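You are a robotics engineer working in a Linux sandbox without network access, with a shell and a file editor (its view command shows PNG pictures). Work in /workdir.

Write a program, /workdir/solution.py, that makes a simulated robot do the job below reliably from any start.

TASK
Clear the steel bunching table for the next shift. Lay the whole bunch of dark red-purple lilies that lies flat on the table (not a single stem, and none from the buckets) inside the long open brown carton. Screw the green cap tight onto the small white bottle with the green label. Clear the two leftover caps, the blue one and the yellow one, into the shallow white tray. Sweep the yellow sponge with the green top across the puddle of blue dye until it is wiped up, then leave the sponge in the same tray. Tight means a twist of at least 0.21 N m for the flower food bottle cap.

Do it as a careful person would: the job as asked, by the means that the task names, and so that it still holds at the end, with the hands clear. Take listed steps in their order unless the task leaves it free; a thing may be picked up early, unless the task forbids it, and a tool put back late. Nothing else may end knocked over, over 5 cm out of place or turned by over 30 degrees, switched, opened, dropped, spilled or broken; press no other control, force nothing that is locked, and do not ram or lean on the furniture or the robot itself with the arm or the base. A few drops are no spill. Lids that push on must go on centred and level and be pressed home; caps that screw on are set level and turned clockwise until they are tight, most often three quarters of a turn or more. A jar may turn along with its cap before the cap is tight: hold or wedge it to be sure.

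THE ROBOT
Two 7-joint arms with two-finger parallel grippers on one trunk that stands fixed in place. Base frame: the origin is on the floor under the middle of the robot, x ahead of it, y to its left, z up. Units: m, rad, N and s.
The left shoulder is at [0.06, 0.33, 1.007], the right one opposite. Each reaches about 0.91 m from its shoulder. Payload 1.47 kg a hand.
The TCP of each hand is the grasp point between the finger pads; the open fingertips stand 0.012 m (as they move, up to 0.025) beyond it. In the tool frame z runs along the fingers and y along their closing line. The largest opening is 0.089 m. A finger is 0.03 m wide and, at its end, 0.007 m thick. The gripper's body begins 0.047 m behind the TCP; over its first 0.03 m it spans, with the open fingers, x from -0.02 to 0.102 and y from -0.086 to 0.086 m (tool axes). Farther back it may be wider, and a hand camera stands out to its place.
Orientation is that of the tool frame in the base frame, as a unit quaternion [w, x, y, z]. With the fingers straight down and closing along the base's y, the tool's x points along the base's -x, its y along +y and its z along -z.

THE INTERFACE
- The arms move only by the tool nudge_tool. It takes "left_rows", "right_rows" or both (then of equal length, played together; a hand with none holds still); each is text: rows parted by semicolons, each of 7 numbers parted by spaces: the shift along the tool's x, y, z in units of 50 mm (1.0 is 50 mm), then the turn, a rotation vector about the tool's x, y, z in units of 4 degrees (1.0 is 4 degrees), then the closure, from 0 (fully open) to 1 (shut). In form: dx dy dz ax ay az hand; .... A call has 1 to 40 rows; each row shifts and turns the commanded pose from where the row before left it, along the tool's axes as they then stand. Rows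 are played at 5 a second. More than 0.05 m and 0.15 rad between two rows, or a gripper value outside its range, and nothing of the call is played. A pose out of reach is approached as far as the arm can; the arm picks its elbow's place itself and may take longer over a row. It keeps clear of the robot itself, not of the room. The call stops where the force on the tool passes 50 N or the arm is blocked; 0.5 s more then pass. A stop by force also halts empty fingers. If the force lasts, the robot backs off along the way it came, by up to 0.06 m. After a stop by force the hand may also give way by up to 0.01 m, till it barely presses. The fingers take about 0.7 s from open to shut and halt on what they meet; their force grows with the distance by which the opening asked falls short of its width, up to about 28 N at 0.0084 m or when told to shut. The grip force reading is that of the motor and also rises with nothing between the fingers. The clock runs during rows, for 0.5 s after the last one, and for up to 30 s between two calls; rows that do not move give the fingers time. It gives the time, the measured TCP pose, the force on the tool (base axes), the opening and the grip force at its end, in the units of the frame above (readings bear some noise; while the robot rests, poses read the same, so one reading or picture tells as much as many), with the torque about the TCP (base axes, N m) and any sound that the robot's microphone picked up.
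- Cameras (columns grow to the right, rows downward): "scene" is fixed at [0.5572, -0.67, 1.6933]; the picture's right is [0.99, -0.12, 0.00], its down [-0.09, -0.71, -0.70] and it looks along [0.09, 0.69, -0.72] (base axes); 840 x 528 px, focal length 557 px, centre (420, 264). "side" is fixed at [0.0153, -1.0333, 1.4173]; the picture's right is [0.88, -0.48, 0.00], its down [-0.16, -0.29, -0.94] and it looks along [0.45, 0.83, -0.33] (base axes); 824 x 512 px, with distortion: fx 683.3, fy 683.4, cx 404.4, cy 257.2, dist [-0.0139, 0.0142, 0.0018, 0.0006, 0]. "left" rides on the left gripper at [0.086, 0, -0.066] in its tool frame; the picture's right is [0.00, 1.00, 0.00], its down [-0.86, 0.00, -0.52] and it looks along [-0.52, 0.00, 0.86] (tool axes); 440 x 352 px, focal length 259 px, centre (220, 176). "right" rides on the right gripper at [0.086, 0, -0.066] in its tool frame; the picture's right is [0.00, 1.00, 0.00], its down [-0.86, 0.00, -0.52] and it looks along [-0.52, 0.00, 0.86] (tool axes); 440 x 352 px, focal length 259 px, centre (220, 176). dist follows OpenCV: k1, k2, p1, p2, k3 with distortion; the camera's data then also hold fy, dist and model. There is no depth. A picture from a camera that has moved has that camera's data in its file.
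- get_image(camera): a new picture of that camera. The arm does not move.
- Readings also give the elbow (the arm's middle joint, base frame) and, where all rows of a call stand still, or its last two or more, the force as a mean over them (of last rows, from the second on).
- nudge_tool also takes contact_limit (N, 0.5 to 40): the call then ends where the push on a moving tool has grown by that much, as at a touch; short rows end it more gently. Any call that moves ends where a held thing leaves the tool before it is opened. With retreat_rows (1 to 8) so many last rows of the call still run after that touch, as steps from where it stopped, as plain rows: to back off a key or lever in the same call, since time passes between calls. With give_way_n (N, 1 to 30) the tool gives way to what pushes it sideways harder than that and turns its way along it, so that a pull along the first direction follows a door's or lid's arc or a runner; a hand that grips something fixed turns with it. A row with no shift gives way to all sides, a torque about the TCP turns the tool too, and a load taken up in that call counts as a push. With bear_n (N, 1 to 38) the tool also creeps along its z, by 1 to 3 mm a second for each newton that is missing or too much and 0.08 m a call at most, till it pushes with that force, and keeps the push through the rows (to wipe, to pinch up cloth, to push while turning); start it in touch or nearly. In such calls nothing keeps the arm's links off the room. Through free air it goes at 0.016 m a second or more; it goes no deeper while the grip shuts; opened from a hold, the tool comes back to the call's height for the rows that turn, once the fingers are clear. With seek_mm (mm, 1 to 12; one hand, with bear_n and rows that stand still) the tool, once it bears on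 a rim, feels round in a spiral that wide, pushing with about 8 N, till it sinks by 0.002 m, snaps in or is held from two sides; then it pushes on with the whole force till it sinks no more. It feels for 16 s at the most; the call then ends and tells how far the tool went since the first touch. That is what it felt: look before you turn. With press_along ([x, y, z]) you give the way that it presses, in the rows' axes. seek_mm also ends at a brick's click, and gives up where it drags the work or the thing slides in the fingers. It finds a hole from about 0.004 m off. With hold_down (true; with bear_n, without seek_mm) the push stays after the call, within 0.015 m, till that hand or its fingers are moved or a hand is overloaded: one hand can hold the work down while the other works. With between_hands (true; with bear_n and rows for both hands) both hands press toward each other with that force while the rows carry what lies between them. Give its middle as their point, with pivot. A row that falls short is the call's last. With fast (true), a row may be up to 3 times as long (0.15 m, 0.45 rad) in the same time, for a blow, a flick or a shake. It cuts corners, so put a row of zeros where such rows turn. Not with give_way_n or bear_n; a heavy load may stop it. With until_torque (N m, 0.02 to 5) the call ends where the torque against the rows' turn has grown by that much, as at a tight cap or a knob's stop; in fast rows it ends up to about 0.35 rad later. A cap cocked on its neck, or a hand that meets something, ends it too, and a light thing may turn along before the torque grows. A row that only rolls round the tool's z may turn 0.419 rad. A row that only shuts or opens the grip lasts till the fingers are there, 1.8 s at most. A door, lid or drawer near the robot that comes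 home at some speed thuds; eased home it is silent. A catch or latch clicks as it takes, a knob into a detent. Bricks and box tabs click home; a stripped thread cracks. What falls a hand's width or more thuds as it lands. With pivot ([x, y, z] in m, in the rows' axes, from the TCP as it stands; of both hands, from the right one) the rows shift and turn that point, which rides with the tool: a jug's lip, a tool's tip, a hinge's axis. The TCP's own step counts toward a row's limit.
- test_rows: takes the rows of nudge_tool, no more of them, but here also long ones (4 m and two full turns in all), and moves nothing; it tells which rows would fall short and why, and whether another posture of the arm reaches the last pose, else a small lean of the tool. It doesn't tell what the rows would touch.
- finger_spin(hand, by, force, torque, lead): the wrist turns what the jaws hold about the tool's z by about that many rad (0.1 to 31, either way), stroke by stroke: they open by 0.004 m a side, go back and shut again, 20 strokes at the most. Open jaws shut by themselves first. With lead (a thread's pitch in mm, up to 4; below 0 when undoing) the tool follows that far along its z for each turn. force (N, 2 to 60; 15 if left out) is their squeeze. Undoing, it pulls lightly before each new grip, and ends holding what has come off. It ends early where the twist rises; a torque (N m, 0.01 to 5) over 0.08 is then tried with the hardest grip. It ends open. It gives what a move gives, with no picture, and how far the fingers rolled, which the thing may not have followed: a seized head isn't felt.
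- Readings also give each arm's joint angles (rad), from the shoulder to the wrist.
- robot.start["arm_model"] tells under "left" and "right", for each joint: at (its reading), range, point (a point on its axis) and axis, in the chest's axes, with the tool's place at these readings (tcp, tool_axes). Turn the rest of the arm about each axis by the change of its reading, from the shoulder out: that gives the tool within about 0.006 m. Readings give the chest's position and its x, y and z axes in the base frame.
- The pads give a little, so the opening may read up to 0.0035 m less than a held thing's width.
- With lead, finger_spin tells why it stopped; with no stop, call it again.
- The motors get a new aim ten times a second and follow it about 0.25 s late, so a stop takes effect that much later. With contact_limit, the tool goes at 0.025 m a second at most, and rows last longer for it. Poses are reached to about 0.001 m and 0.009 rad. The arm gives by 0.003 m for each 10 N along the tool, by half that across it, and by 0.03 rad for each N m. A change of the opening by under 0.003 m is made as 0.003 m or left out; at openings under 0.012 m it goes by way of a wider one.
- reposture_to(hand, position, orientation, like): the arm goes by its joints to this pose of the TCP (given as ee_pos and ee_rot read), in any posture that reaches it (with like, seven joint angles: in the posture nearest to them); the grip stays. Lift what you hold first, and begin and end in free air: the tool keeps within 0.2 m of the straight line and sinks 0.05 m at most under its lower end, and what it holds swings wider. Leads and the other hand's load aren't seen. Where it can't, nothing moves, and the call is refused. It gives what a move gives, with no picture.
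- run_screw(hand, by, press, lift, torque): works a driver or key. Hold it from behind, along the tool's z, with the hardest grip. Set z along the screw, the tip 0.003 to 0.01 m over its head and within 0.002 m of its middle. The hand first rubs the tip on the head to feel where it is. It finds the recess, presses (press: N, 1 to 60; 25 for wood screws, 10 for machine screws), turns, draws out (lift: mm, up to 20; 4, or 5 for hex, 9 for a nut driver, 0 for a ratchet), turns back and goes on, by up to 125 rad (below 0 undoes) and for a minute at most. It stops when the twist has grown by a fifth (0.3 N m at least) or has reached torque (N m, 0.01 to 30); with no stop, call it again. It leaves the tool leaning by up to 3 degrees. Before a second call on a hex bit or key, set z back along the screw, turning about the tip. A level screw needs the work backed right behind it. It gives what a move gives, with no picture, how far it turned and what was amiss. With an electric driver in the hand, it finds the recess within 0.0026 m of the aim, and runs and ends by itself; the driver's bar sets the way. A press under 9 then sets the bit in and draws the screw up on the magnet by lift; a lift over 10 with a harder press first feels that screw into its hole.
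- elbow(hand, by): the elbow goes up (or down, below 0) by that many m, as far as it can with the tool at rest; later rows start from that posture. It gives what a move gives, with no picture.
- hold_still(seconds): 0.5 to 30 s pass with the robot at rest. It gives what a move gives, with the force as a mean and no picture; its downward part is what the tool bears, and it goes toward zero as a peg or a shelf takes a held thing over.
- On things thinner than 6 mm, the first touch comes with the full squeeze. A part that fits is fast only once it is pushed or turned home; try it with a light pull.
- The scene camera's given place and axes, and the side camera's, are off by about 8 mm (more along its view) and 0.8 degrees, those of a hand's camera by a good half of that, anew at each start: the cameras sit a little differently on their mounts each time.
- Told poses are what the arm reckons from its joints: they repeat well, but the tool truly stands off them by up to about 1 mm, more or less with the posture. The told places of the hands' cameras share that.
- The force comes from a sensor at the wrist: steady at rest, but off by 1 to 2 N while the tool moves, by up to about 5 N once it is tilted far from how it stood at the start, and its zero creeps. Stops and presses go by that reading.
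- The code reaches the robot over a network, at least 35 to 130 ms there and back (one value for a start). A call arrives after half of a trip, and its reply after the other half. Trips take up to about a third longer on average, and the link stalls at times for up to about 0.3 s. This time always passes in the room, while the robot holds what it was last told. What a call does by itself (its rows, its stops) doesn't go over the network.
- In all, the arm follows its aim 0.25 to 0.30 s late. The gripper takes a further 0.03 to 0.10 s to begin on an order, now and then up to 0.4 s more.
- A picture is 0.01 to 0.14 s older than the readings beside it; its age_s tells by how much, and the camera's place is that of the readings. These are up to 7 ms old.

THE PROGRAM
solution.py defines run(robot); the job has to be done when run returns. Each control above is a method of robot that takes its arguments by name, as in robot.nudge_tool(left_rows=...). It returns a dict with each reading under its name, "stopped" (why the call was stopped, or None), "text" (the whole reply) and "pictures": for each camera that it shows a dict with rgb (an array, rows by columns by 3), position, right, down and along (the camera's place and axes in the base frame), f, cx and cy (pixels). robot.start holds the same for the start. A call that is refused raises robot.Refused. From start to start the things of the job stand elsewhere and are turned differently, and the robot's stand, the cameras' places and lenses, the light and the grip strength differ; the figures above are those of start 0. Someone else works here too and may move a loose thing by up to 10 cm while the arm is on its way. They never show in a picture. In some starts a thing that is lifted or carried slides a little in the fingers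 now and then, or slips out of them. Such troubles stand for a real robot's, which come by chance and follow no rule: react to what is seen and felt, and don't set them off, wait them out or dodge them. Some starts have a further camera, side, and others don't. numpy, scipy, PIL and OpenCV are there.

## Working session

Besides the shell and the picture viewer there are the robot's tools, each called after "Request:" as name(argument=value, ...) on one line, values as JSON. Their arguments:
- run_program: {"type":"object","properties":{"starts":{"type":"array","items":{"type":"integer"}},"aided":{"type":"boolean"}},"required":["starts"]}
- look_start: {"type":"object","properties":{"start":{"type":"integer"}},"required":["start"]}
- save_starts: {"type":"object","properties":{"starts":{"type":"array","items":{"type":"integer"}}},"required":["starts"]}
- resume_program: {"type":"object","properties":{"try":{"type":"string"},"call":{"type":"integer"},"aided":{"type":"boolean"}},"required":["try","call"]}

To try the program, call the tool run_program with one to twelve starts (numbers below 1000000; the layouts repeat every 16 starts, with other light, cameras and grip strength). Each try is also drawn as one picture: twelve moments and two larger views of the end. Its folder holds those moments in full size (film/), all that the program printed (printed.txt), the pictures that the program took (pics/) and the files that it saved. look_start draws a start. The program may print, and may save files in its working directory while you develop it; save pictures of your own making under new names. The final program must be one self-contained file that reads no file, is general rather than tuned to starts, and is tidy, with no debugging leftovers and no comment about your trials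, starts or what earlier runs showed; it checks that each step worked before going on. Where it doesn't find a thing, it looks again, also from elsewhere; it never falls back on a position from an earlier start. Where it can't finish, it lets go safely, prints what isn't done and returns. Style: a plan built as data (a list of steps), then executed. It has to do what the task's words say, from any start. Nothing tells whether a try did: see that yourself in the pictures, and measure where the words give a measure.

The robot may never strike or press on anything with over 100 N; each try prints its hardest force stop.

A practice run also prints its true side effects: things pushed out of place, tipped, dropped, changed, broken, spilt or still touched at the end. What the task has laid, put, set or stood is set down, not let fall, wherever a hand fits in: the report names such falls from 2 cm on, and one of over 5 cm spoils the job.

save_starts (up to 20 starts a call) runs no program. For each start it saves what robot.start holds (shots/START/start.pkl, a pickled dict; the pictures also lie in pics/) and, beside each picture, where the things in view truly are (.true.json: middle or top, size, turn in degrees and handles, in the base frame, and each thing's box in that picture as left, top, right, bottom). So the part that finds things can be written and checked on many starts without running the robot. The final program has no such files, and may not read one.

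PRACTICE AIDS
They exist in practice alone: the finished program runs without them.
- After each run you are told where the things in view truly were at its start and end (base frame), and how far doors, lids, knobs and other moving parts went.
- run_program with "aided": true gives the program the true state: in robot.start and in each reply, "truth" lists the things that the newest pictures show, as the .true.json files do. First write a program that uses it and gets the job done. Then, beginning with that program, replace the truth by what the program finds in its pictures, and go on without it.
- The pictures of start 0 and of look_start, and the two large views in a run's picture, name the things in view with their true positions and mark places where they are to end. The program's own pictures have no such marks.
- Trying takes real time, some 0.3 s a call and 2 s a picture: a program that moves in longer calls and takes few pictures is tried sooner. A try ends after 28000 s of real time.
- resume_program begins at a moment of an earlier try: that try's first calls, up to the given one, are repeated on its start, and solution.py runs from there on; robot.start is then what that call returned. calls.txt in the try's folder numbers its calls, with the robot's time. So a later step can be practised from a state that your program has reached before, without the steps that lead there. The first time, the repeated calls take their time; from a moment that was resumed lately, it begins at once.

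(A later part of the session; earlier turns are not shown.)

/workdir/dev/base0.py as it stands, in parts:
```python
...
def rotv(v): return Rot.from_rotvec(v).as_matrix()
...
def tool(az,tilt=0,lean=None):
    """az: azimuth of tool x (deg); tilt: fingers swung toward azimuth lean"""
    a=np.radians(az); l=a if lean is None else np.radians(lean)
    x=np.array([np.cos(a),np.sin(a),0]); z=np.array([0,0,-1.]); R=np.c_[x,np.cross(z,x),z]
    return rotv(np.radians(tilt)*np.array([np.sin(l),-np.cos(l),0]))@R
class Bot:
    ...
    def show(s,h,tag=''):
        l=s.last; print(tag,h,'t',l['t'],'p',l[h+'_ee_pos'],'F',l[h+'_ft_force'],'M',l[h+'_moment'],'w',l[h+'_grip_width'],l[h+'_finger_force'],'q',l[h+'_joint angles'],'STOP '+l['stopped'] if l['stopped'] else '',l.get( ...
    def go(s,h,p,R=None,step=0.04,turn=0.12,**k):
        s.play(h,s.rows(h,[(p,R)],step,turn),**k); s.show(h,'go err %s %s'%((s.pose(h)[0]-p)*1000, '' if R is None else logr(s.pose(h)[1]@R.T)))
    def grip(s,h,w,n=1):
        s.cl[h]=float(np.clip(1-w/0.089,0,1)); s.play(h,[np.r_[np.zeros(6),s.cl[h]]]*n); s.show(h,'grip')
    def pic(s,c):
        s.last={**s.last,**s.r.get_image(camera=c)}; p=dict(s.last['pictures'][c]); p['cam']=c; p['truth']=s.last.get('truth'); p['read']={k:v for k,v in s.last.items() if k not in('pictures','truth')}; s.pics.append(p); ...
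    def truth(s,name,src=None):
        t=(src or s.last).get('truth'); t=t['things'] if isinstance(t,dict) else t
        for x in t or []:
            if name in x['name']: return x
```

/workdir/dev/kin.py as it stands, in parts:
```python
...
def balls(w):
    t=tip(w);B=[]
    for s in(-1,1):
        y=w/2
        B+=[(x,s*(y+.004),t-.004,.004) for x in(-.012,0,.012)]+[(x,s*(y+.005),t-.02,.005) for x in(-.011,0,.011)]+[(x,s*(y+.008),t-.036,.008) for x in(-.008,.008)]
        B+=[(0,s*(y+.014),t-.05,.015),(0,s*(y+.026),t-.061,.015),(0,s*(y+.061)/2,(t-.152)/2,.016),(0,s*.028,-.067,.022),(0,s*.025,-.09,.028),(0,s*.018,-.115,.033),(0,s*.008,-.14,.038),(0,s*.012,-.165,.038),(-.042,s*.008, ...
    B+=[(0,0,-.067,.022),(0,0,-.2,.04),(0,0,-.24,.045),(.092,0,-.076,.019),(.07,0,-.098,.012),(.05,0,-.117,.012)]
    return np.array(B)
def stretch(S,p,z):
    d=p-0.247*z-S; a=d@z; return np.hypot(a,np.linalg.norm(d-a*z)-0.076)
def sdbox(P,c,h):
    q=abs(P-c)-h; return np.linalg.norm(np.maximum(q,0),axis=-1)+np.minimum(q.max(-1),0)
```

```bash
cd /workdir; cat > dev/t1.py <<'E'
from kin import *
from scipy.optimize import minimize
S=np.array([.06,.33,1.007])
B=balls(.034)
for cx,cy in((.85,0),(.85,-.05),(.9,0),(.9,-.05),(.9,-.1),(.9,.1)):
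  for d in(.03,.12,.19,.23):
   for ext,reach,m in((.008,.643,.005),(.016,.647,.002)):
    def pose(v):
        x,z,tilt,lean,yaw=v; zz=tool(0,tilt*100,lean*100)[:,2]; a=np.array([np.sin(yaw),-np.cos(yaw),.1]); xx=a-(a@zz)*zz; xx/=np.linalg.norm(xx)
        return np.array([x,cy+.035+d,z])-ext*zz,np.c_[xx,np.cross(zz,xx),zz]
    def con(v):
        p,R=pose(v); P=p+B[:,:3]@R.T
        hx=v[0]+np.sin(v[4])*(d+.26); ex=v[0]-np.sin(v[4])*(.27-d)
        return np.r_[reach-stretch(S,p,R[:,2]),sdbox(P,np.array([cx-.306,cy,.7]),np.array([.2,.33,.285]))-B[:,3]-m,sdbox(P,np.array([cx,cy+.526,.7]),np.array([.11,.2,.285]))-B[:,3]-m,.04-abs(hx-cx),.08-abs(ex-cx),v[1]-(.904-.1*d)+.02]
    rs=[minimize(lambda v:v[1],[x0,1.,t0,l0,0],constraints={'type':'ineq','fun':con},method='SLSQP') for x0,t0,l0 in((.85,.35,-.15),(.92,.5,-.2),(.9,.4,0))]
    r=min([r for r in rs if con(r.x).min()>-1e-4],key=lambda r:r.fun)
    print(cx,cy,d,ext,r.x.round(3),'h',round(r.x[1]-(.904-.1*d),3),end=' | ')
   print()
E
python3 dev/t1.py
```

```text
0.85 0 0.03 0.008 [ 0.852  0.881  0.346 -0.44   0.128] h -0.02 | 0.85 0 0.03 0.016 [ 0.893  0.881  0.404 -0.239 -0.035] h -0.02 | 
0.85 0 0.12 0.008 [ 0.885  0.872  0.327 -0.161  0.003] h -0.02 | 0.85 0 0.12 0.016 [ 0.891  0.872  0.326 -0.035 -0.022] h -0.02 | 
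0.85 0 0.19 0.008 [ 0.888  0.865  0.3   -0.086 -0.031] h -0.02 | 0.85 0 0.19 0.016 [ 0.898  0.865  0.308 -0.003 -0.036] h -0.02 | 
0.85 0 0.23 0.008 [ 0.836  0.861  0.216  0.375 -0.054] h -0.02 | 0.85 0 0.23 0.016 [0.828 0.861 0.13  0.139 0.014] h -0.02 | 
0.85 -0.05 0.03 0.008 [ 0.857  0.903  0.442 -0.487  0.114] h 0.002 | 0.85 -0.05 0.03 0.016 [ 0.851  0.882  0.392 -0.507  0.135] h -0.019 | 
0.85 -0.05 0.12 0.008 [ 0.856  0.872  0.283 -0.231  0.004] h -0.02 | 0.85 -0.05 0.12 0.016 [ 0.902  0.872  0.397 -0.228 -0.054] h -0.02 | 
0.85 -0.05 0.19 0.008 [ 0.881  0.865  0.302 -0.086 -0.031] h -0.02 | 0.85 -0.05 0.19 0.016 [ 0.89   0.865  0.304 -0.098 -0.029] h -0.02 | 
0.85 -0.05 0.23 0.008 [ 0.846  0.861  0.225  0.221 -0.073] h -0.02 | 0.85 -0.05 0.23 0.016 [ 0.882  0.861  0.303  0.188 -0.03 ] h -0.02 | 
0.9 0 0.03 0.008 [ 0.89   0.961  0.461 -0.297  0.173] h 0.06 | 0.9 0 0.03 0.016 [ 0.91   0.943  0.5   -0.314  0.103] h 0.042 | 
0.9 0 0.12 0.008 [ 0.906  0.936  0.421 -0.223  0.089] h 0.044 | 0.9 0 0.12 0.016 [ 0.927  0.915  0.466 -0.258 -0.177] h 0.023 | 
0.9 0 0.19 0.008 [ 0.928  0.919  0.451 -0.156  0.004] h 0.034 | 0.9 0 0.19 0.016 [ 0.923  0.899  0.396 -0.16   0.037] h 0.014 | 
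0.9 0 0.23 0.008 [0.928 0.916 0.431 0.009 0.024] h 0.035 | 0.9 0 0.23 0.016 [ 0.923  0.895  0.376 -0.009 -0.063] h 0.014 | 
0.9 -0.05 0.03 0.008 [ 0.891  0.976  0.541 -0.318  0.17 ] h 0.075 | 0.9 -0.05 0.03 0.016 [ 0.893  0.96   0.5   -0.33   0.164] h 0.059 | 
0.9 -0.05 0.12 0.008 [ 0.908  0.948  0.482 -0.271  0.083] h 0.056 | 0.9 -0.05 0.12 0.016 [ 0.908  0.931  0.44  -0.279  0.085] h 0.039 | 
0.9 -0.05 0.19 0.008 [ 0.905  0.932  0.402 -0.202  0.077] h 0.047 | 0.9 -0.05 0.19 0.016 [ 0.926  0.909  0.442 10.569 -0.147] h 0.024 | 
0.9 -0.05 0.23 0.008 [ 0.905  0.928  0.372 -0.075 -0.092] h 0.047 | 0.9 -0.05 0.23 0.016 [ 0.93   0.906  0.42  -0.012 -0.002] h 0.025 | 
0.9 -0.1 0.03 0.008 [ 0.875  0.993  0.567 -0.338  0.228] h 0.092 | 0.9 -0.1 0.03 0.016 [ 0.877  0.979  0.527 -0.352  0.218] h 0.078 | 
0.9 -0.1 0.12 0.008 [ 0.89   0.964  0.474 -0.298  0.131] h 0.072 | 0.9 -0.1 0.12 0.016 [ 0.91   0.947  0.516 -0.323  0.007] h 0.055 | 
0.9 -0.1 0.19 0.008 [ 0.908  0.942  0.455 -0.251  0.072] h 0.057 | 0.9 -0.1 0.19 0.016 [ 0.907  0.926  0.415 -0.261  0.075] h 0.041 | 
0.9 -0.1 0.23 0.008 [ 0.908  0.936  0.412 -0.102 -0.099] h 0.055 | 0.9 -0.1 0.23 0.016 [ 0.907  0.921  0.377 -0.092 -0.097] h 0.04 | 
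0.9 0.1 0.03 0.008 [ 0.906  0.934  0.412 -0.214  0.118] h 0.033 | 0.9 0.1 0.03 0.016 [ 0.927  0.912  0.457 -0.241  0.043] h 0.011 | 
0.9 0.1 0.12 0.008 [ 0.927  0.915  0.429 -0.111  0.035] h 0.023 | 0.9 0.1 0.12 0.016 [ 0.922  0.895  0.377 -0.116  0.048] h 0.003 | 
0.9 0.1 0.19 0.008 [ 0.925  0.91   0.407 -0.006  0.033] h 0.025 | 0.9 0.1 0.19 0.016 [ 0.92   0.891  0.357 -0.007  0.045] h 0.006 | 
0.9 0.1 0.23 0.008 [0.925 0.911 0.411 0.056 0.03 ] h 0.03 | 0.9 0.1 0.23 0.016 [0.92  0.892 0.361 0.056 0.041] h 0.011 | 
```

```bash
cd /workdir; cat > dev/e2.py <<'E'
def T(b,*names):
    for n in names:
        t=[x for x in b.last['truth'] if x['name']==n]
        print('   TRUTH',[{k:v for k,v in x.items() if k not in('size','box')} for x in t])
def bunch(robot,b):
    c=np.array(b.truth('alstro')['centre']); d=.19; ext=.008
    def frame(zz,a):
        xx=a-(a@zz)*zz; xx/=np.linalg.norm(xx); return np.c_[xx,np.cross(zz,xx),zz]
    zz=tool(0,45.5,-25.1)[:,2]; a=np.array([np.sin(.03),-np.cos(.03),-.045]); a/=np.linalg.norm(a); Rp=frame(zz,a); pp=np.array([.908,.125,.942])-ext*zz
    pitch=np.degrees(np.arcsin(a@zz)); print('pitch',pitch)
    Rg=tool(-88,pitch+5.7,-88); g=c+[-.035*d,d,-.1*d]-ext*Rg[:,2]
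    b.grip('left',.07)
    b.go('left',g+[-.05,-.1,.2],Rg); b.go('left',g+[0,0,.05],Rg); b.go('left',g+[0,0,.004],Rg,contact_limit=4); b.grip('left',0)
    b.go('left',g+[0,0,.19],Rg); b.pic('scene');T(b,'alstroemeria bunch')
    Rm=rotv([0,0,.45])@Rg
    b.go('left',g+[0,0,.19],Rm)
    b.go('left',[.76,.17,1.07],rotv([0,0,.3])@Rg)
    b.go('left',pp+[-.01,0,.11],Rp); b.pic('scene');T(b,'alstroemeria bunch')
    b.go('left',pp+[0,0,-.02],Rp,contact_limit=3); b.pic('scene');T(b,'alstroemeria bunch','open bouquet carton')
    b.last=robot.hold_still(seconds=1); b.show('left')
    b.grip('left',.032); b.pic('scene');T(b,'alstroemeria bunch','open bouquet carton')
    b.grip('left',.045); b.pic('scene');T(b,'alstroemeria bunch','open bouquet carton')
    b.go('left',pp+[-.05,0,.11],Rp);b.pic('left');T(b,'alstroemeria bunch','open bouquet carton')
def cap(robot,b):
    G='flower food bottle cap'; B='flower food bottle'
    bo=np.array([.634,-.089,0]); c=np.array([.66,.04,0])
    b.go('right',[0.40,-0.30,1.22],tool(90)); b.go('right',[0.45,-0.25,1.2],tool(20))
    b.go('left',[0.45,0.25,1.15],tool(-100)); b.grip('left',.06)
    R=tool(-40,20); b.go('left',c+[-.03,.03,1.02],R); b.pic('left')
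    e=.017
    b.go('left',c+[0,0,.9]-e*R[:,2],R); b.pic('left')
    b.go('left',c+[0,0,.874]-e*R[:,2],R,contact_limit=4); b.grip('left',.034); b.pic('left')
    b.go('left',c+[-.02,0,1.08],R); b.pic('side'); T(b,G)
    R=tool(-40,20)
    b.go('left',bo+[0,0,1.06]-e*R[:,2],R); b.pic('left'); b.pic('side'); T(b,G,B)
    b.go('left',bo+[0,0,1.02]-e*R[:,2],R,contact_limit=2,step=.002);  b.pic('side'); T(b,G,B)
    b.grip('left',.06); b.go('left',bo+[-.05,.05,1.12],R);b.pic('side'); T(b,G,B)
    R1=tool(120,65,-60); p1=bo+[0,0,.953]-.006*R1[:,2]; pm=p1-.08*R1[:,2]
    b.grip('left',.089)
    b.go('left',[.55,.1,1.12],tool(30,35,-60)); b.go('left',pm+[-.02,.03,.06],R1); b.go('left',pm,R1);b.pic('left'); b.go('left',p1,R1,contact_limit=3); b.pic('left')
    for w in(.072,.068,.064,.06): b.grip('left',w)
    b.pic('side'); T(b,G,B)
    R=tool(0); b.go('right',bo+[-.01,0,1.12],tool(0,15)); b.pic('right'); b.grip('right',.055)
    b.go('right',bo+[0,0,1.08],R); b.pic('right')
    b.go('right',bo+[0,0,1.047],R,contact_limit=3); b.pic('right'); b.pic('side')
    for i in range(3):
        b.last=robot.finger_spin(hand='right',by=3.14,force=20,torque=0.3,lead=3); b.show('right'); print({k:v for k,v in b.last.items() if k not in robot.start}); b.show('left'); b.pic('side'); T(b,G,B)
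    b.grip('right',.06); b.go('right',bo+[-.02,0,1.1]); b.go('right',[0.45,-0.25,1.2],tool(20))
    b.grip('left',.089); b.go('left',pm,R1); b.go('left',[.45,.25,1.15],tool(30,35,-60))
    s=np.array([.517,-.089,0]); R=tool(166); b.grip('right',.089)
    b.go('right',s+[-.03,0,1.1],tool(90)); b.go('right',s+[0,0,1.0],R); b.pic('right'); b.go('right',s+[0,0,.893],R)
    for w in(.064,.06,.056,.052,.048): b.grip('right',w)
    b.pic('right'); b.go('right',s+[0,0,.91],R); b.go('right',[.55,0.0,.90],R); b.go('right',[.55,0.0,.88],R,contact_limit=3)
    for y in(.17,0.0,.17):
        p=b.pose('right')[0]; b.go('right',[.55,y,p[2]],R,step=.015,bear_n=5); b.pic('scene'); T(b,'sponge')
    print(b.last['truth'][-3:])
    b.go('right',[.5,0.0,.95],R); b.pic('scene')
def run(robot):
    b=Bot(robot)
    (bunch if b.truth('carton')['centre'][0]>.87 else cap)(robot,b)
    print('.'*2500)
E
cat dev/base0.py dev/e2.py > solution.py
```

```text
(no output)
```

Request:
run_program(starts=[0,11], aided=true)

```text
start 0: the program ran to its end; ended at 137 s after 75 calls; force stops 0; side effects: sponge is still touched; picture: runs/004_start0/film.png
truly, at the start (base frame, m): alstroemeria bunch middle [0.549, 0.473, 0.9], turned -88.0 degrees; open bouquet carton middle [0.85, 0.0, 0.922], turned -90.0 degrees; flower food bottle middle [0.634, -0.089, 0.944], turned -45.0 degrees; blue dye bottle cap middle [0.67, 0.24, 0.868], turned -90.0 degrees; ornament tray middle [0.58, -0.26, 0.877], turned 0.0 degrees; buffer bottle cap middle [0.67, 0.14, 0.868], turned -90.0 degrees; sponge middle [0.517, -0.089, 0.876]
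truly, at the end (base frame, m): alstroemeria bunch middle [0.548, 0.51, 0.9], turned -88.0 degrees; open bouquet carton middle [0.85, 0.0, 0.922], turned -90.0 degrees; flower food bottle middle [0.633, -0.087, 0.944], turned -46.0 degrees; blue dye bottle cap middle [0.67, 0.24, 0.868], turned -90.0 degrees; ornament tray middle [0.58, -0.26, 0.877], turned 0.0 degrees; buffer bottle cap middle [0.67, 0.14, 0.868], turned -90.0 degrees; sponge middle [0.499, -0.001, 0.924]; flower food bottle cap middle [0.633, -0.087, 1.023], turned -1.0 degrees; chrysanthemum bunch middle [0.721, 0.442, 1.137], turned -135.0 degrees; chrysanthemum bunch middle [0.721, 0.601, 1.137], turned 135.0 degrees
..................................................................................................................................................................................................................................................................................................................................................................................................................................................................................................................................................................................................................................................................................................................................................................................................................................................................................................................................................................................................................................................................................................................................................................................................................................................................................................................................................................................................................................................................................................................................................................................................................................................................................................................................................................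.................................................................................................................................................................................................................................................................................................................................................................................................................................................................................................................................................................................................................................................................................................................................................................................................................................

start 11: the program ran to its end; ended at 33 s after 20 calls; force stops 0; side effects: far stem on the floor; far stem on the floor; far stem was pushed out of place; far stem was pushed out of place; open carton was pushed out of place; far stem was pushed out of place; picture: runs/004_start11/film.png
truly, at the start (base frame, m): alstroemeria bunch middle [0.599, 0.373, 0.9], turned -88.0 degrees; open bouquet carton middle [0.9, -0.1, 0.922], turned -90.0 degrees; flower food bottle middle [0.731, -0.189, 0.944], turned -9.0 degrees; blue dye bottle cap middle [0.72, 0.14, 0.868], turned -90.0 degrees; ornament tray middle [0.63, -0.36, 0.877], turned 0.0 degrees; buffer bottle cap middle [0.72, 0.04, 0.868], turned -90.0 degrees; sponge middle [0.537, -0.105, 0.876]
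truly, at the end (base frame, m): alstroemeria bunch middle [0.9, -0.005, 0.9], turned -79.0 degrees; open bouquet carton middle [1.122, -0.238, 0.922], turned -105.0 degrees; flower food bottle middle [0.731, -0.189, 0.944], turned -9.0 degrees; blue dye bottle cap middle [0.724, 0.137, 0.868], turned -93.0 degrees; ornament tray middle [0.63, -0.36, 0.877], turned 0.0 degrees; buffer bottle cap middle [0.72, 0.04, 0.868], turned -90.0 degrees; sponge middle [0.537, -0.105, 0.876]; chrysanthemum bunch middle [0.813, 0.309, 1.137], turned -117.0 degrees; chrysanthemum bunch middle [0.968, 0.345, 1.137], turned -31.0 degrees; flower bucket middle [0.872, 0.404, 1.01], turned -77.0 degrees; flower food bottle cap middle [0.71, -0.06, 0.868], turned -90.0 degrees; chrysanthemum bunch middle [0.777, 0.463, 1.137], turned 148.0 degrees; chrysanthemum bunch middle [0.931, 0.5, 1.137], turned 58.0 degrees
...............................................................................................................................................................................................................................................................................................................................................................................................................................................................................................................................................................................................................................................................................................................................................................................................................................................................................................................................................................................................................................................................................................................................................................................................................................................................................................................................................................................................................................................................................................................................................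....................................................................................................................................................................................................................................................................................................................................................................................................................................................................................................................................................................................................................................................................................................................................................................................................................................................................................................................................................................................................................................................
```

```bash
cd /workdir; f(){ sed -E "s/go err \[[^]]*\] \[[^]]*\]/go/; s/'//g; s/foot_top_z//; s/name: //; s/flower food //" $1 | grep -v '^\.\.\.' | cut -c1-$2; }; f runs/004_start11/printed.txt 300; echo; f runs/004_start0/printed.txt 420 | sed -E 's/q \[[^]]*\]//'
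```

```text
pitch 20.669816676262876
grip left t 1.2 p [0.3613, 0.1516, 1.2238] F [0.1, -0.1, -0.1] M [0.01, 0.02, 0.0] w 0.0699 0.0 q [0.988, -0.316, -0.33, 1.587, -0.105, 1.852, -2.498]  
go left t 5.5 p [0.5415, 0.4657, 1.0887] F [-0.1, 0.1, -0.1] M [0.0, -0.01, -0.01] w 0.0699 0.0 q [0.318, 0.353, -1.014, 1.429, 0.667, 1.796, -2.185]  
go left t 7.3 p [0.5914, 0.5676, 0.9379] F [0.2, 0.2, -0.5] M [-0.02, 0.02, -0.02] w 0.0699 0.1 q [-0.054, 0.773, -0.862, 1.257, 0.878, 1.714, -2.428]  
go left t 10.5 p [0.5925, 0.5669, 0.8916] F [0.0, 0.2, -0.4] M [-0.03, 0.0, -0.01] w 0.0699 0.1 q [-0.038, 0.806, -0.834, 1.332, 0.885, 1.614, -2.473]  
grip left t 11.8 p [0.5925, 0.5669, 0.8917] F [0.3, 0.2, -0.1] M [0.05, 0.0, -0.01] w 0.0265 27.9 q [-0.038, 0.806, -0.834, 1.332, 0.885, 1.614, -2.473]  
go left t 14.2 p [0.5915, 0.5672, 1.0785] F [-0.2, -0.1, -1.8] M [0.05, -0.07, 0.01] w 0.0265 28.2 q [-0.272, 0.77, -0.794, 0.763, 0.902, 2.047, -2.206]  
   TRUTH [{alstroemeria bunch, centre: [0.599, 0.382, 1.005], yaw: -87.0, tilt: 22, : [0.849, 1.161]}]
go left t 15.8 p [0.5914, 0.5658, 1.077] F [-1.2, -1.2, -2.6] M [0.11, 0.15, -0.45] w 0.0268 28.1 q [0.005, 0.578, -0.969, 1.201, 0.89, 1.768, -1.925]  
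go left t 20.8 p [0.7632, 0.1713, 1.0703] F [-0.4, -0.3, -2.0] M [-0.02, 0.04, -0.12] w 0.0265 27.9 q [0.227, 1.264, -2.32, 0.401, 2.665, 1.962, -1.114]  
go left t 21.8 p [0.763, 0.172, 1.0709] F [-0.5, 0.2, -1.5] M [-0.02, 0.06, -0.15] w 0.0265 28.1 q [0.23, 1.265, -2.318, 0.408, 2.662, 1.963, -1.117]  
   TRUTH [{alstroemeria bunch, centre: [0.826, -0.001, 1.003], yaw: -70.0, tilt: 21, : [0.849, 1.156]}]
go left t 26.3 p [0.8218, 0.1532, 1.0114] F [0.2, -0.5, -2.2] M [0.03, 0.0, -0.03] w 0.0265 27.6 q [0.475, 1.539, -2.32, 0.824, 2.546, 1.759, -1.464] STOP stopped in row 4 (left hand): the force on the tool changed by as much as was asked; the commanded pose now lies on the rows line, as far along a
   TRUTH [{alstroemeria bunch, centre: [0.878, -0.029, 0.971], yaw: -73.0, tilt: 23, : [0.842, 1.099]}]
   TRUTH [{open bouquet carton, centre: [1.12, -0.237, 0.922], yaw: -105.0, tilt: 0, : [0.86, 0.985]}]
 left t 28.0 p [0.822, 0.1541, 1.0115] F [0.2, -0.2, -2.6] M [0.17, 0.03, -0.01] w 0.0265 27.5 q [0.473, 1.539, -2.32, 0.822, 2.548, 1.759, -1.466]  
grip left t 29.9 p [0.8229, 0.1537, 1.0132] F [0.1, -0.2, -0.4] M [0.02, -0.03, 0.01] w 0.0317 0.1 q [0.466, 1.532, -2.32, 0.806, 2.548, 1.754, -1.461]  
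   TRUTH [{alstroemeria bunch, centre: [0.9, -0.005, 0.9], yaw: -79.0, tilt: 6, : [0.816, 0.985]}]
   TRUTH [{open bouquet carton, centre: [1.122, -0.238, 0.922], yaw: -105.0, tilt: 0, : [0.86, 0.985]}]
grip left t 31.0 p [0.8228, 0.1533, 1.0128] F [0.1, -0.5, -0.5] M [0.04, -0.04, 0.01] w 0.0447 0.1 q [0.468, 1.532, -2.32, 0.806, 2.548, 1.754, -1.461]  
   TRUTH [{alstroemeria bunch, centre: [0.9, -0.005, 0.9], yaw: -79.0, tilt: 6, : [0.816, 0.985]}]
   TRUTH [{open bouquet carton, centre: [1.122, -0.238, 0.922], yaw: -105.0, tilt: 0, : [0.86, 0.985]}]
go left t 32.7 p [0.8516, 0.1275, 1.0578] F [0.1, -0.4, -0.6] M [0.0, -0.08, 0.06] w 0.0447 0.1 q [0.609, 1.653, -2.375, 1.03, 2.58, 1.503, -1.782]  
   TRUTH [{alstroemeria bunch, centre: [0.9, -0.005, 0.9], yaw: -79.0, tilt: 6, : [0.816, 0.985]}]
   TRUTH [{open bouquet carton, centre: [1.122, -0.238, 0.922], yaw: -105.0, tilt: 0, : [0.86, 0.985]}]

go right t 3.4 p [0.3996, -0.3, 1.2198] F [0.0, -0.1, 0.2] M [0.01, 0.01, 0.0] w 0.0888 0.0   
go right t 6.2 p [0.4506, -0.2505, 1.2002] F [0.0, 0.0, 0.0] M [0.01, 0.0, 0.0] w 0.0888 0.0   
go left t 9.2 p [0.4502, 0.2497, 1.1497] F [0.0, 0.0, 0.3] M [-0.01, -0.02, -0.01] w 0.0888 0.0   
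grip left t 10.4 p [0.4503, 0.2497, 1.1498] F [-0.2, 0.2, 0.1] M [-0.03, -0.03, -0.01] w 0.0599 0.0   
go left t 13.2 p [0.6298, 0.07, 1.0199] F [-0.4, 0.1, 0.1] M [-0.02, -0.05, -0.01] w 0.0599 0.1   
go left t 14.6 p [0.6555, 0.0443, 0.9156] F [-0.3, 0.6, -0.1] M [-0.07, -0.05, -0.02] w 0.0599 0.0   
go left t 16.4 p [0.6559, 0.0436, 0.8903] F [0.0, 0.5, -0.2] M [-0.07, -0.01, -0.02] w 0.0599 0.0   
grip left t 17.6 p [0.6556, 0.0434, 0.8903] F [-0.2, 0.6, 0.1] M [-0.07, -0.03, -0.03] w 0.0374 18.4   
go left t 19.2 p [0.6391, 0.0388, 1.0795] F [0.2, 0.0, 0.0] M [0.0, 0.01, -0.02] w 0.0374 17.9   
   TRUTH [{bottle cap, centre: [0.644, 0.036, 1.058], yaw: -90.0, tilt: 1, : [1.049, 1.066]}]
go left t 20.9 p [0.6302, -0.0845, 1.0765] F [0.0, 0.5, 0.1] M [-0.06, -0.01, -0.03] w 0.0374 19.0   
   TRUTH [{bottle cap, centre: [0.635, -0.088, 1.054], yaw: -90.0, tilt: 1, : [1.045, 1.062]}]
   TRUTH [{bottle, centre: [0.634, -0.089, 0.944], yaw: -45.0, tilt: 0, : [0.86, 1.028]}]
go left t 24.0 p [0.6297, -0.0852, 1.0586] F [-0.1, 0.6, 0.8] M [-0.07, -0.03, -0.02] w 0.0374 19.0  STOP stopped in row 12 (left hand): the force on the tool changed by as much as was asked; the commanded pose now lies on the rows line, as far along as the tool got 
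   TRUTH [{bottle cap, centre: [0.634, -0.088, 1.036], yaw: -90.0, tilt: 1, : [1.028, 1.045]}]
   TRUTH [{bottle, centre: [0.634, -0.089, 0.944], yaw: -45.0, tilt: 0, : [0.86, 1.028]}]
grip left t 25.1 p [0.6297, -0.0853, 1.0586] F [-0.1, 0.4, 0.3] M [-0.03, 0.0, -0.02] w 0.0603 0.0   
go left t 26.4 p [0.584, -0.0381, 1.1198] F [-0.1, 1.3, 0.2] M [-0.16, -0.01, -0.05] w 0.0603 0.1   
   TRUTH [{bottle cap, centre: [0.634, -0.089, 1.026], yaw: -90.0, tilt: 0, : [1.018, 1.034]}]
   TRUTH [{bottle, centre: [0.634, -0.089, 0.944], yaw: -45.0, tilt: 0, : [0.86, 1.028]}]
grip left t 27.5 p [0.584, -0.0381, 1.12] F [0.0, 0.6, 0.0] M [-0.08, -0.01, -0.04] w 0.0888 0.0   
go left t 30.3 p [0.5494, 0.0987, 1.1203] F [-0.1, 0.6, 0.0] M [-0.06, 0.0, -0.03] w 0.0888 0.1   
go left t 33.7 p [0.5754, 0.0098, 1.0488] F [0.1, 0.6, -0.1] M [-0.02, 0.01, -0.06] w 0.0888 0.1   
go left t 34.8 p [0.5956, -0.0213, 0.9894] F [0.0, 1.1, 0.2] M [-0.04, 0.03, -0.1] w 0.0888 0.2   
go left t 38.6 p [0.631, -0.0848, 0.9552] F [0.2, 1.1, 0.0] M [-0.06, 0.03, -0.11] w 0.0888 0.0   
grip left t 39.7 p [0.631, -0.085, 0.9551] F [0.1, 0.8, -0.1] M [-0.05, 0.02, -0.08] w 0.0722 0.0   
grip left t 41.1 p [0.631, -0.085, 0.9551] F [0.0, 1.1, -0.2] M [-0.07, 0.01, -0.09] w 0.0681 0.1   
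grip left t 42.1 p [0.631, -0.0851, 0.9552] F [0.0, 0.8, -0.1] M [-0.06, 0.01, -0.08] w 0.0651 3.4   
grip left t 43.1 p [0.6309, -0.085, 0.9553] F [-0.3, 1.0, 0.3] M [-0.09, -0.02, -0.11] w 0.0644 14.9   
   TRUTH [{bottle cap, centre: [0.634, -0.089, 1.027], yaw: -89.0, tilt: 0, : [1.018, 1.035]}]
   TRUTH [{bottle, centre: [0.634, -0.089, 0.944], yaw: -44.0, tilt: 0, : [0.86, 1.028]}]
go right t 46.0 p [0.624, -0.0893, 1.1209] F [0.4, 0.3, -0.1] M [-0.04, 0.05, -0.01] w 0.0888 0.0   
grip right t 48.0 p [0.6242, -0.0888, 1.12] F [0.4, 0.4, -0.2] M [-0.06, 0.04, -0.02] w 0.0548 0.0   
go right t 49.4 p [0.6337, -0.0892, 1.0799] F [0.2, 0.3, -0.1] M [-0.04, 0.02, 0.0] w 0.0548 0.1   
go right t 51.4 p [0.6341, -0.0892, 1.048] F [0.2, 0.1, 0.0] M [-0.02, 0.02, 0.0] w 0.0548 0.0   
 right t 69.4 p [0.6338, -0.0887, 1.0457] F [0.0, 0.1, 0.0] M [-0.01, 0.0, 0.0] w 0.057 0.0   
{left_mean force: [-0.37, 1.47, 0.0], right_mean force: [0.03, 0.0, -0.05], fingers rolled: 3.142, strokes: 3}
 left t 69.4 p [0.6309, -0.085, 0.9553] F [-0.4, 1.4, 0.2] M [-0.15, -0.02, -0.1] w 0.0644 14.5   
   TRUTH [{bottle cap, centre: [0.634, -0.089, 1.025], yaw: 91.0, tilt: 0, : [1.016, 1.033]}]
   TRUTH [{bottle, centre: [0.634, -0.089, 0.944], yaw: -44.0, tilt: 0, : [0.86, 1.028]}]
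 right t 84.1 p [0.6339, -0.0884, 1.0451] F [-0.3, 0.2, -0.1] M [-0.04, -0.04, 0.0] w 0.057 0.0  STOP the twist at the wrist rose to the torque asked for 
{left_mean force: [0.0, 0.9, -0.17], right_mean force: [-0.19, 0.2, -0.1], fingers rolled: 1.414, strokes: 3}
 left t 84.1 p [0.6309, -0.0853, 0.9552] F [-0.4, 0.7, -0.1] M [-0.09, -0.02, -0.1] w 0.0644 14.6  STOP the twist at the wrist rose to the torque asked for 
   TRUTH [{bottle cap, centre: [0.634, -0.089, 1.024], yaw: 2.0, tilt: 0, : [1.016, 1.032]}]
   TRUTH [{bottle, centre: [0.634, -0.089, 0.944], yaw: -44.0, tilt: 0, : [0.86, 1.028]}]
 right t 96.2 p [0.6331, -0.0882, 1.0451] F [-0.1, 0.0, -0.1] M [-0.01, -0.01, 0.0] w 0.0562 0.1  STOP the twist at the wrist rose to the torque asked for 
{left_mean force: [-0.5, 0.91, -0.31], right_mean force: [-0.1, 0.12, 0.0], fingers rolled: 0.017, strokes: 2}
 left t 96.2 p [0.6308, -0.0852, 0.9552] F [-0.6, 0.9, -0.4] M [-0.2, 0.04, -0.12] w 0.0648 15.2  STOP the twist at the wrist rose to the torque asked for 
   TRUTH [{bottle cap, centre: [0.633, -0.087, 1.024], yaw: -1.0, tilt: 0, : [1.016, 1.032]}]
   TRUTH [{bottle, centre: [0.633, -0.087, 0.944], yaw: -46.0, tilt: 0, : [0.86, 1.028]}]
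grip right t 97.6 p [0.6331, -0.0882, 1.0451] F [-0.1, 0.1, 0.0] M [-0.02, -0.02, 0.01] w 0.0596 0.0   
go err [ 0.   0.3 -0.7]  right t 98.7 p [0.614, -0.0887, 1.0993] F [-0.1, 0.1, -0.5] M [-0.03, -0.01, 0.01] w 0.0596 0.1   
go right t 102.5 p [0.4499, -0.2501, 1.1999] F [0.0, 0.1, -0.4] M [-0.01, -0.01, 0.01] w 0.0596 0.0   
grip left t 103.5 p [0.631, -0.0851, 0.9552] F [0.1, 1.0, -0.5] M [-0.11, -0.02, -0.09] w 0.0884 0.0   
go left t 104.7 p [0.5942, -0.0217, 0.9893] F [0.1, 0.7, -0.5] M [-0.09, -0.01, -0.09] w 0.0884 0.0   
go left t 108.1 p [0.4503, 0.2497, 1.1504] F [-0.1, 0.7, -0.4] M [-0.09, -0.02, -0.03] w 0.0884 0.1   
grip right t 109.1 p [0.4502, -0.2504, 1.2007] F [-0.1, 0.1, -0.3] M [-0.01, -0.02, 0.0] w 0.0884 0.1   
go right t 111.9 p [0.4867, -0.0893, 1.0995] F [-0.4, -0.1, 0.2] M [0.0, -0.06, 0.0] w 0.0888 0.0   
go right t 114.9 p [0.5169, -0.0886, 0.9999] F [-0.2, 0.1, -0.2] M [-0.02, -0.04, 0.0] w 0.0888 0.0   
go right t 116.2 p [0.5166, -0.0889, 0.8924] F [0.1, 0.2, -0.3] M [-0.02, 0.01, 0.0] w 0.0888 0.0   
grip right t 117.5 p [0.5163, -0.0889, 0.8926] F [-0.2, 0.3, 0.3] M [-0.04, -0.03, 0.01] w 0.064 1.0   
grip right t 118.5 p [0.5161, -0.0886, 0.8931] F [-0.2, 0.4, 1.1] M [-0.06, -0.04, 0.01] w 0.0607 2.8   
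grip right t 120.0 p [0.5162, -0.0885, 0.8935] F [-0.2, 0.1, 2.1] M [-0.03, -0.02, 0.0] w 0.0573 4.5   
grip right t 121.0 p [0.5164, -0.0885, 0.8941] F [-0.4, -0.1, 2.8] M [0.0, -0.04, 0.0] w 0.0533 5.8   
grip right t 122.1 p [0.5165, -0.0894, 0.8946] F [-0.2, 0.5, 3.2] M [-0.02, -0.03, 0.0] w 0.05 7.3   
go right t 123.0 p [0.5168, -0.0888, 0.9079] F [-0.2, 0.0, -0.2] M [-0.01, -0.04, 0.0] w 0.0496 5.8   
go right t 124.2 p [0.5494, 0.0003, 0.8997] F [0.0, 0.0, -0.4] M [-0.01, -0.01, 0.01] w 0.0492 5.5   
go right t 125.3 p [0.5502, 0.0003, 0.8969] F [-0.2, 0.0, 1.0] M [0.0, -0.02, 0.0] w 0.0496 6.2  STOP stopped in row 1 (right hand): the force on the tool changed by as much as was asked; the commanded pose now lies on the rows line, as far along as the tool got 
go right t 128.3 p [0.5502, 0.1687, 0.8928] F [0.0, -2.2, 4.2] M [-0.06, -0.01, 0.0] w 0.05 6.9   
   TRUTH [{sponge, centre: [0.551, 0.167, 0.876], corners: [[0.601, 0.186, 0.877], [0.516, 0.207, 0.888], [0.501, 0.148, 0.863], [0.587, 0.127, 0.864]], top_z: 0.892}]
go right t 131.4 p [0.5502, 0.0042, 0.8927] F [0.0, 1.9, 4.2] M [0.05, -0.04, 0.0] w 0.05 7.0   
   TRUTH [{sponge, centre: [0.551, 0.005, 0.876], corners: [[0.601, 0.025, 0.863], [0.515, 0.045, 0.864], [0.502, -0.015, 0.888], [0.587, -0.035, 0.888]], top_z: 0.892}]
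go right t 134.6 p [0.5509, 0.1668, 0.8918] F [-0.4, -2.2, 5.4] M [-0.1, -0.06, 0.0] w 0.05 7.6   
   TRUTH [{sponge, centre: [0.552, 0.165, 0.876], corners: [[0.601, 0.185, 0.888], [0.517, 0.205, 0.888], [0.502, 0.146, 0.863], [0.588, 0.125, 0.864]], top_z: 0.892}]
[{chrysanthemum bunch, centre: [0.721, 0.442, 1.137], size: [0.545, 0.116, 0.116], yaw: -135.0, tilt: 83, : [0.86, 1.415]}, {name: chrysanthemum bunch, centre: [0.721, 0.601, 1.137], size: [0.545, 0.116, 0.116], yaw: 135.0, tilt: 83, foot_top_z: [0.86, 1.415]}, {name: flower bucket, centre: [0.8, 0.521, 1.01], size: [0.224, 0.224, 0.3], yaw: -90.0, tilt: 0, foot_top_z: [0.86, 1.16]}]
go right t 136.4 p [0.4988, -0.0002, 0.9465] F [-0.3, 0.1, 0.0] M [-0.02, -0.04, 0.01] w 0.0492 5.9   
```

View /workdir/runs/004_start11/film.png

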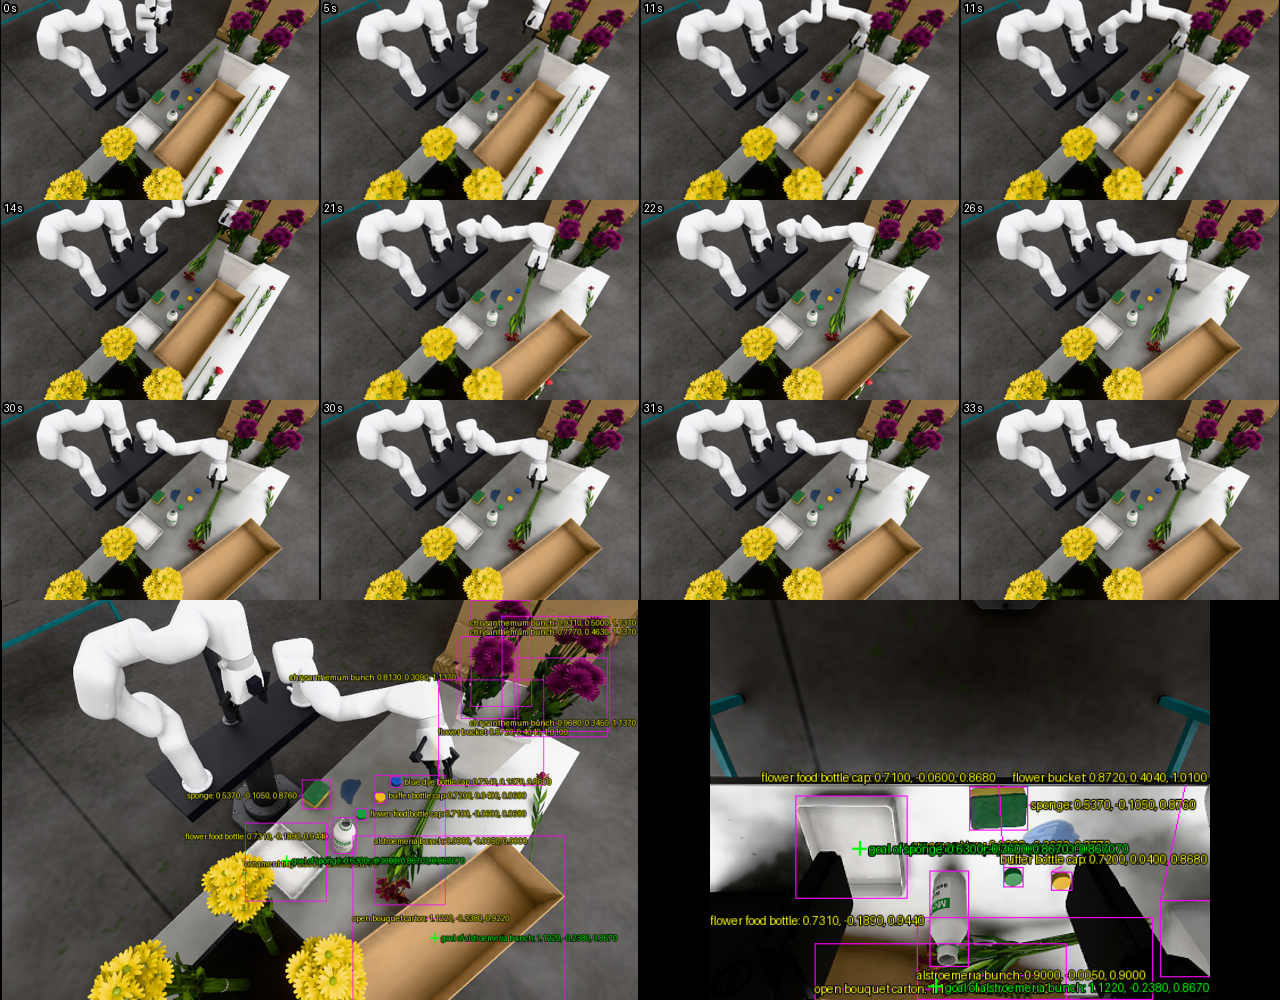

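```bash
cd /workdir; cat > dev/e3.py <<'E'
def run(robot):
    b=Bot(robot); b.show=lambda *a:None
    def T(tag):
        t=b.truth('alstro'); l=b.last; print(tag,l['t'],t['centre'],t['tilt'],l['left_ft_force'][2],l['left_moment'][0],l['left_grip_width'],l['left_finger_force'],l['stopped'] or '',{k:v for k,v in l.items() if 'sound' in k or 'hear' in k} or '')
    ext=.008
    b.grip('left',.07)
    c=np.array(b.truth('alstro')['centre'])
    b.go('left',c+[-.08,0,.25],tool(-88));b.pic('left')
    for d,pitch in((.19,26),(.19,0),(.05,20)):
        Rg=tool(-88,pitch,-88)
        for k in range(2):
            t=b.truth('alstro'); c=np.array(t['centre']); Rg=tool(t['yaw'],pitch); y=np.radians(t['yaw'])
            g=c-d*np.array([np.cos(y),np.sin(y),.1])-ext*Rg[:,2]
            b.go('left',g+[0,0,.06],Rg)
        b.go('left',g+[0,0,.004],Rg,contact_limit=4); b.grip('left',0); T('grip')
        for z in(.02,.05,.09,.13): b.go('left',g+[0,0,z],Rg); T(z)
        b.go('left',g+[0,0,.006],Rg);T('down');b.grip('left',.07);b.go('left',g+[0,0,.06],Rg);b.pic('left')
E
cat dev/base0.py dev/e3.py > solution.py
```

```text
(no output)
```

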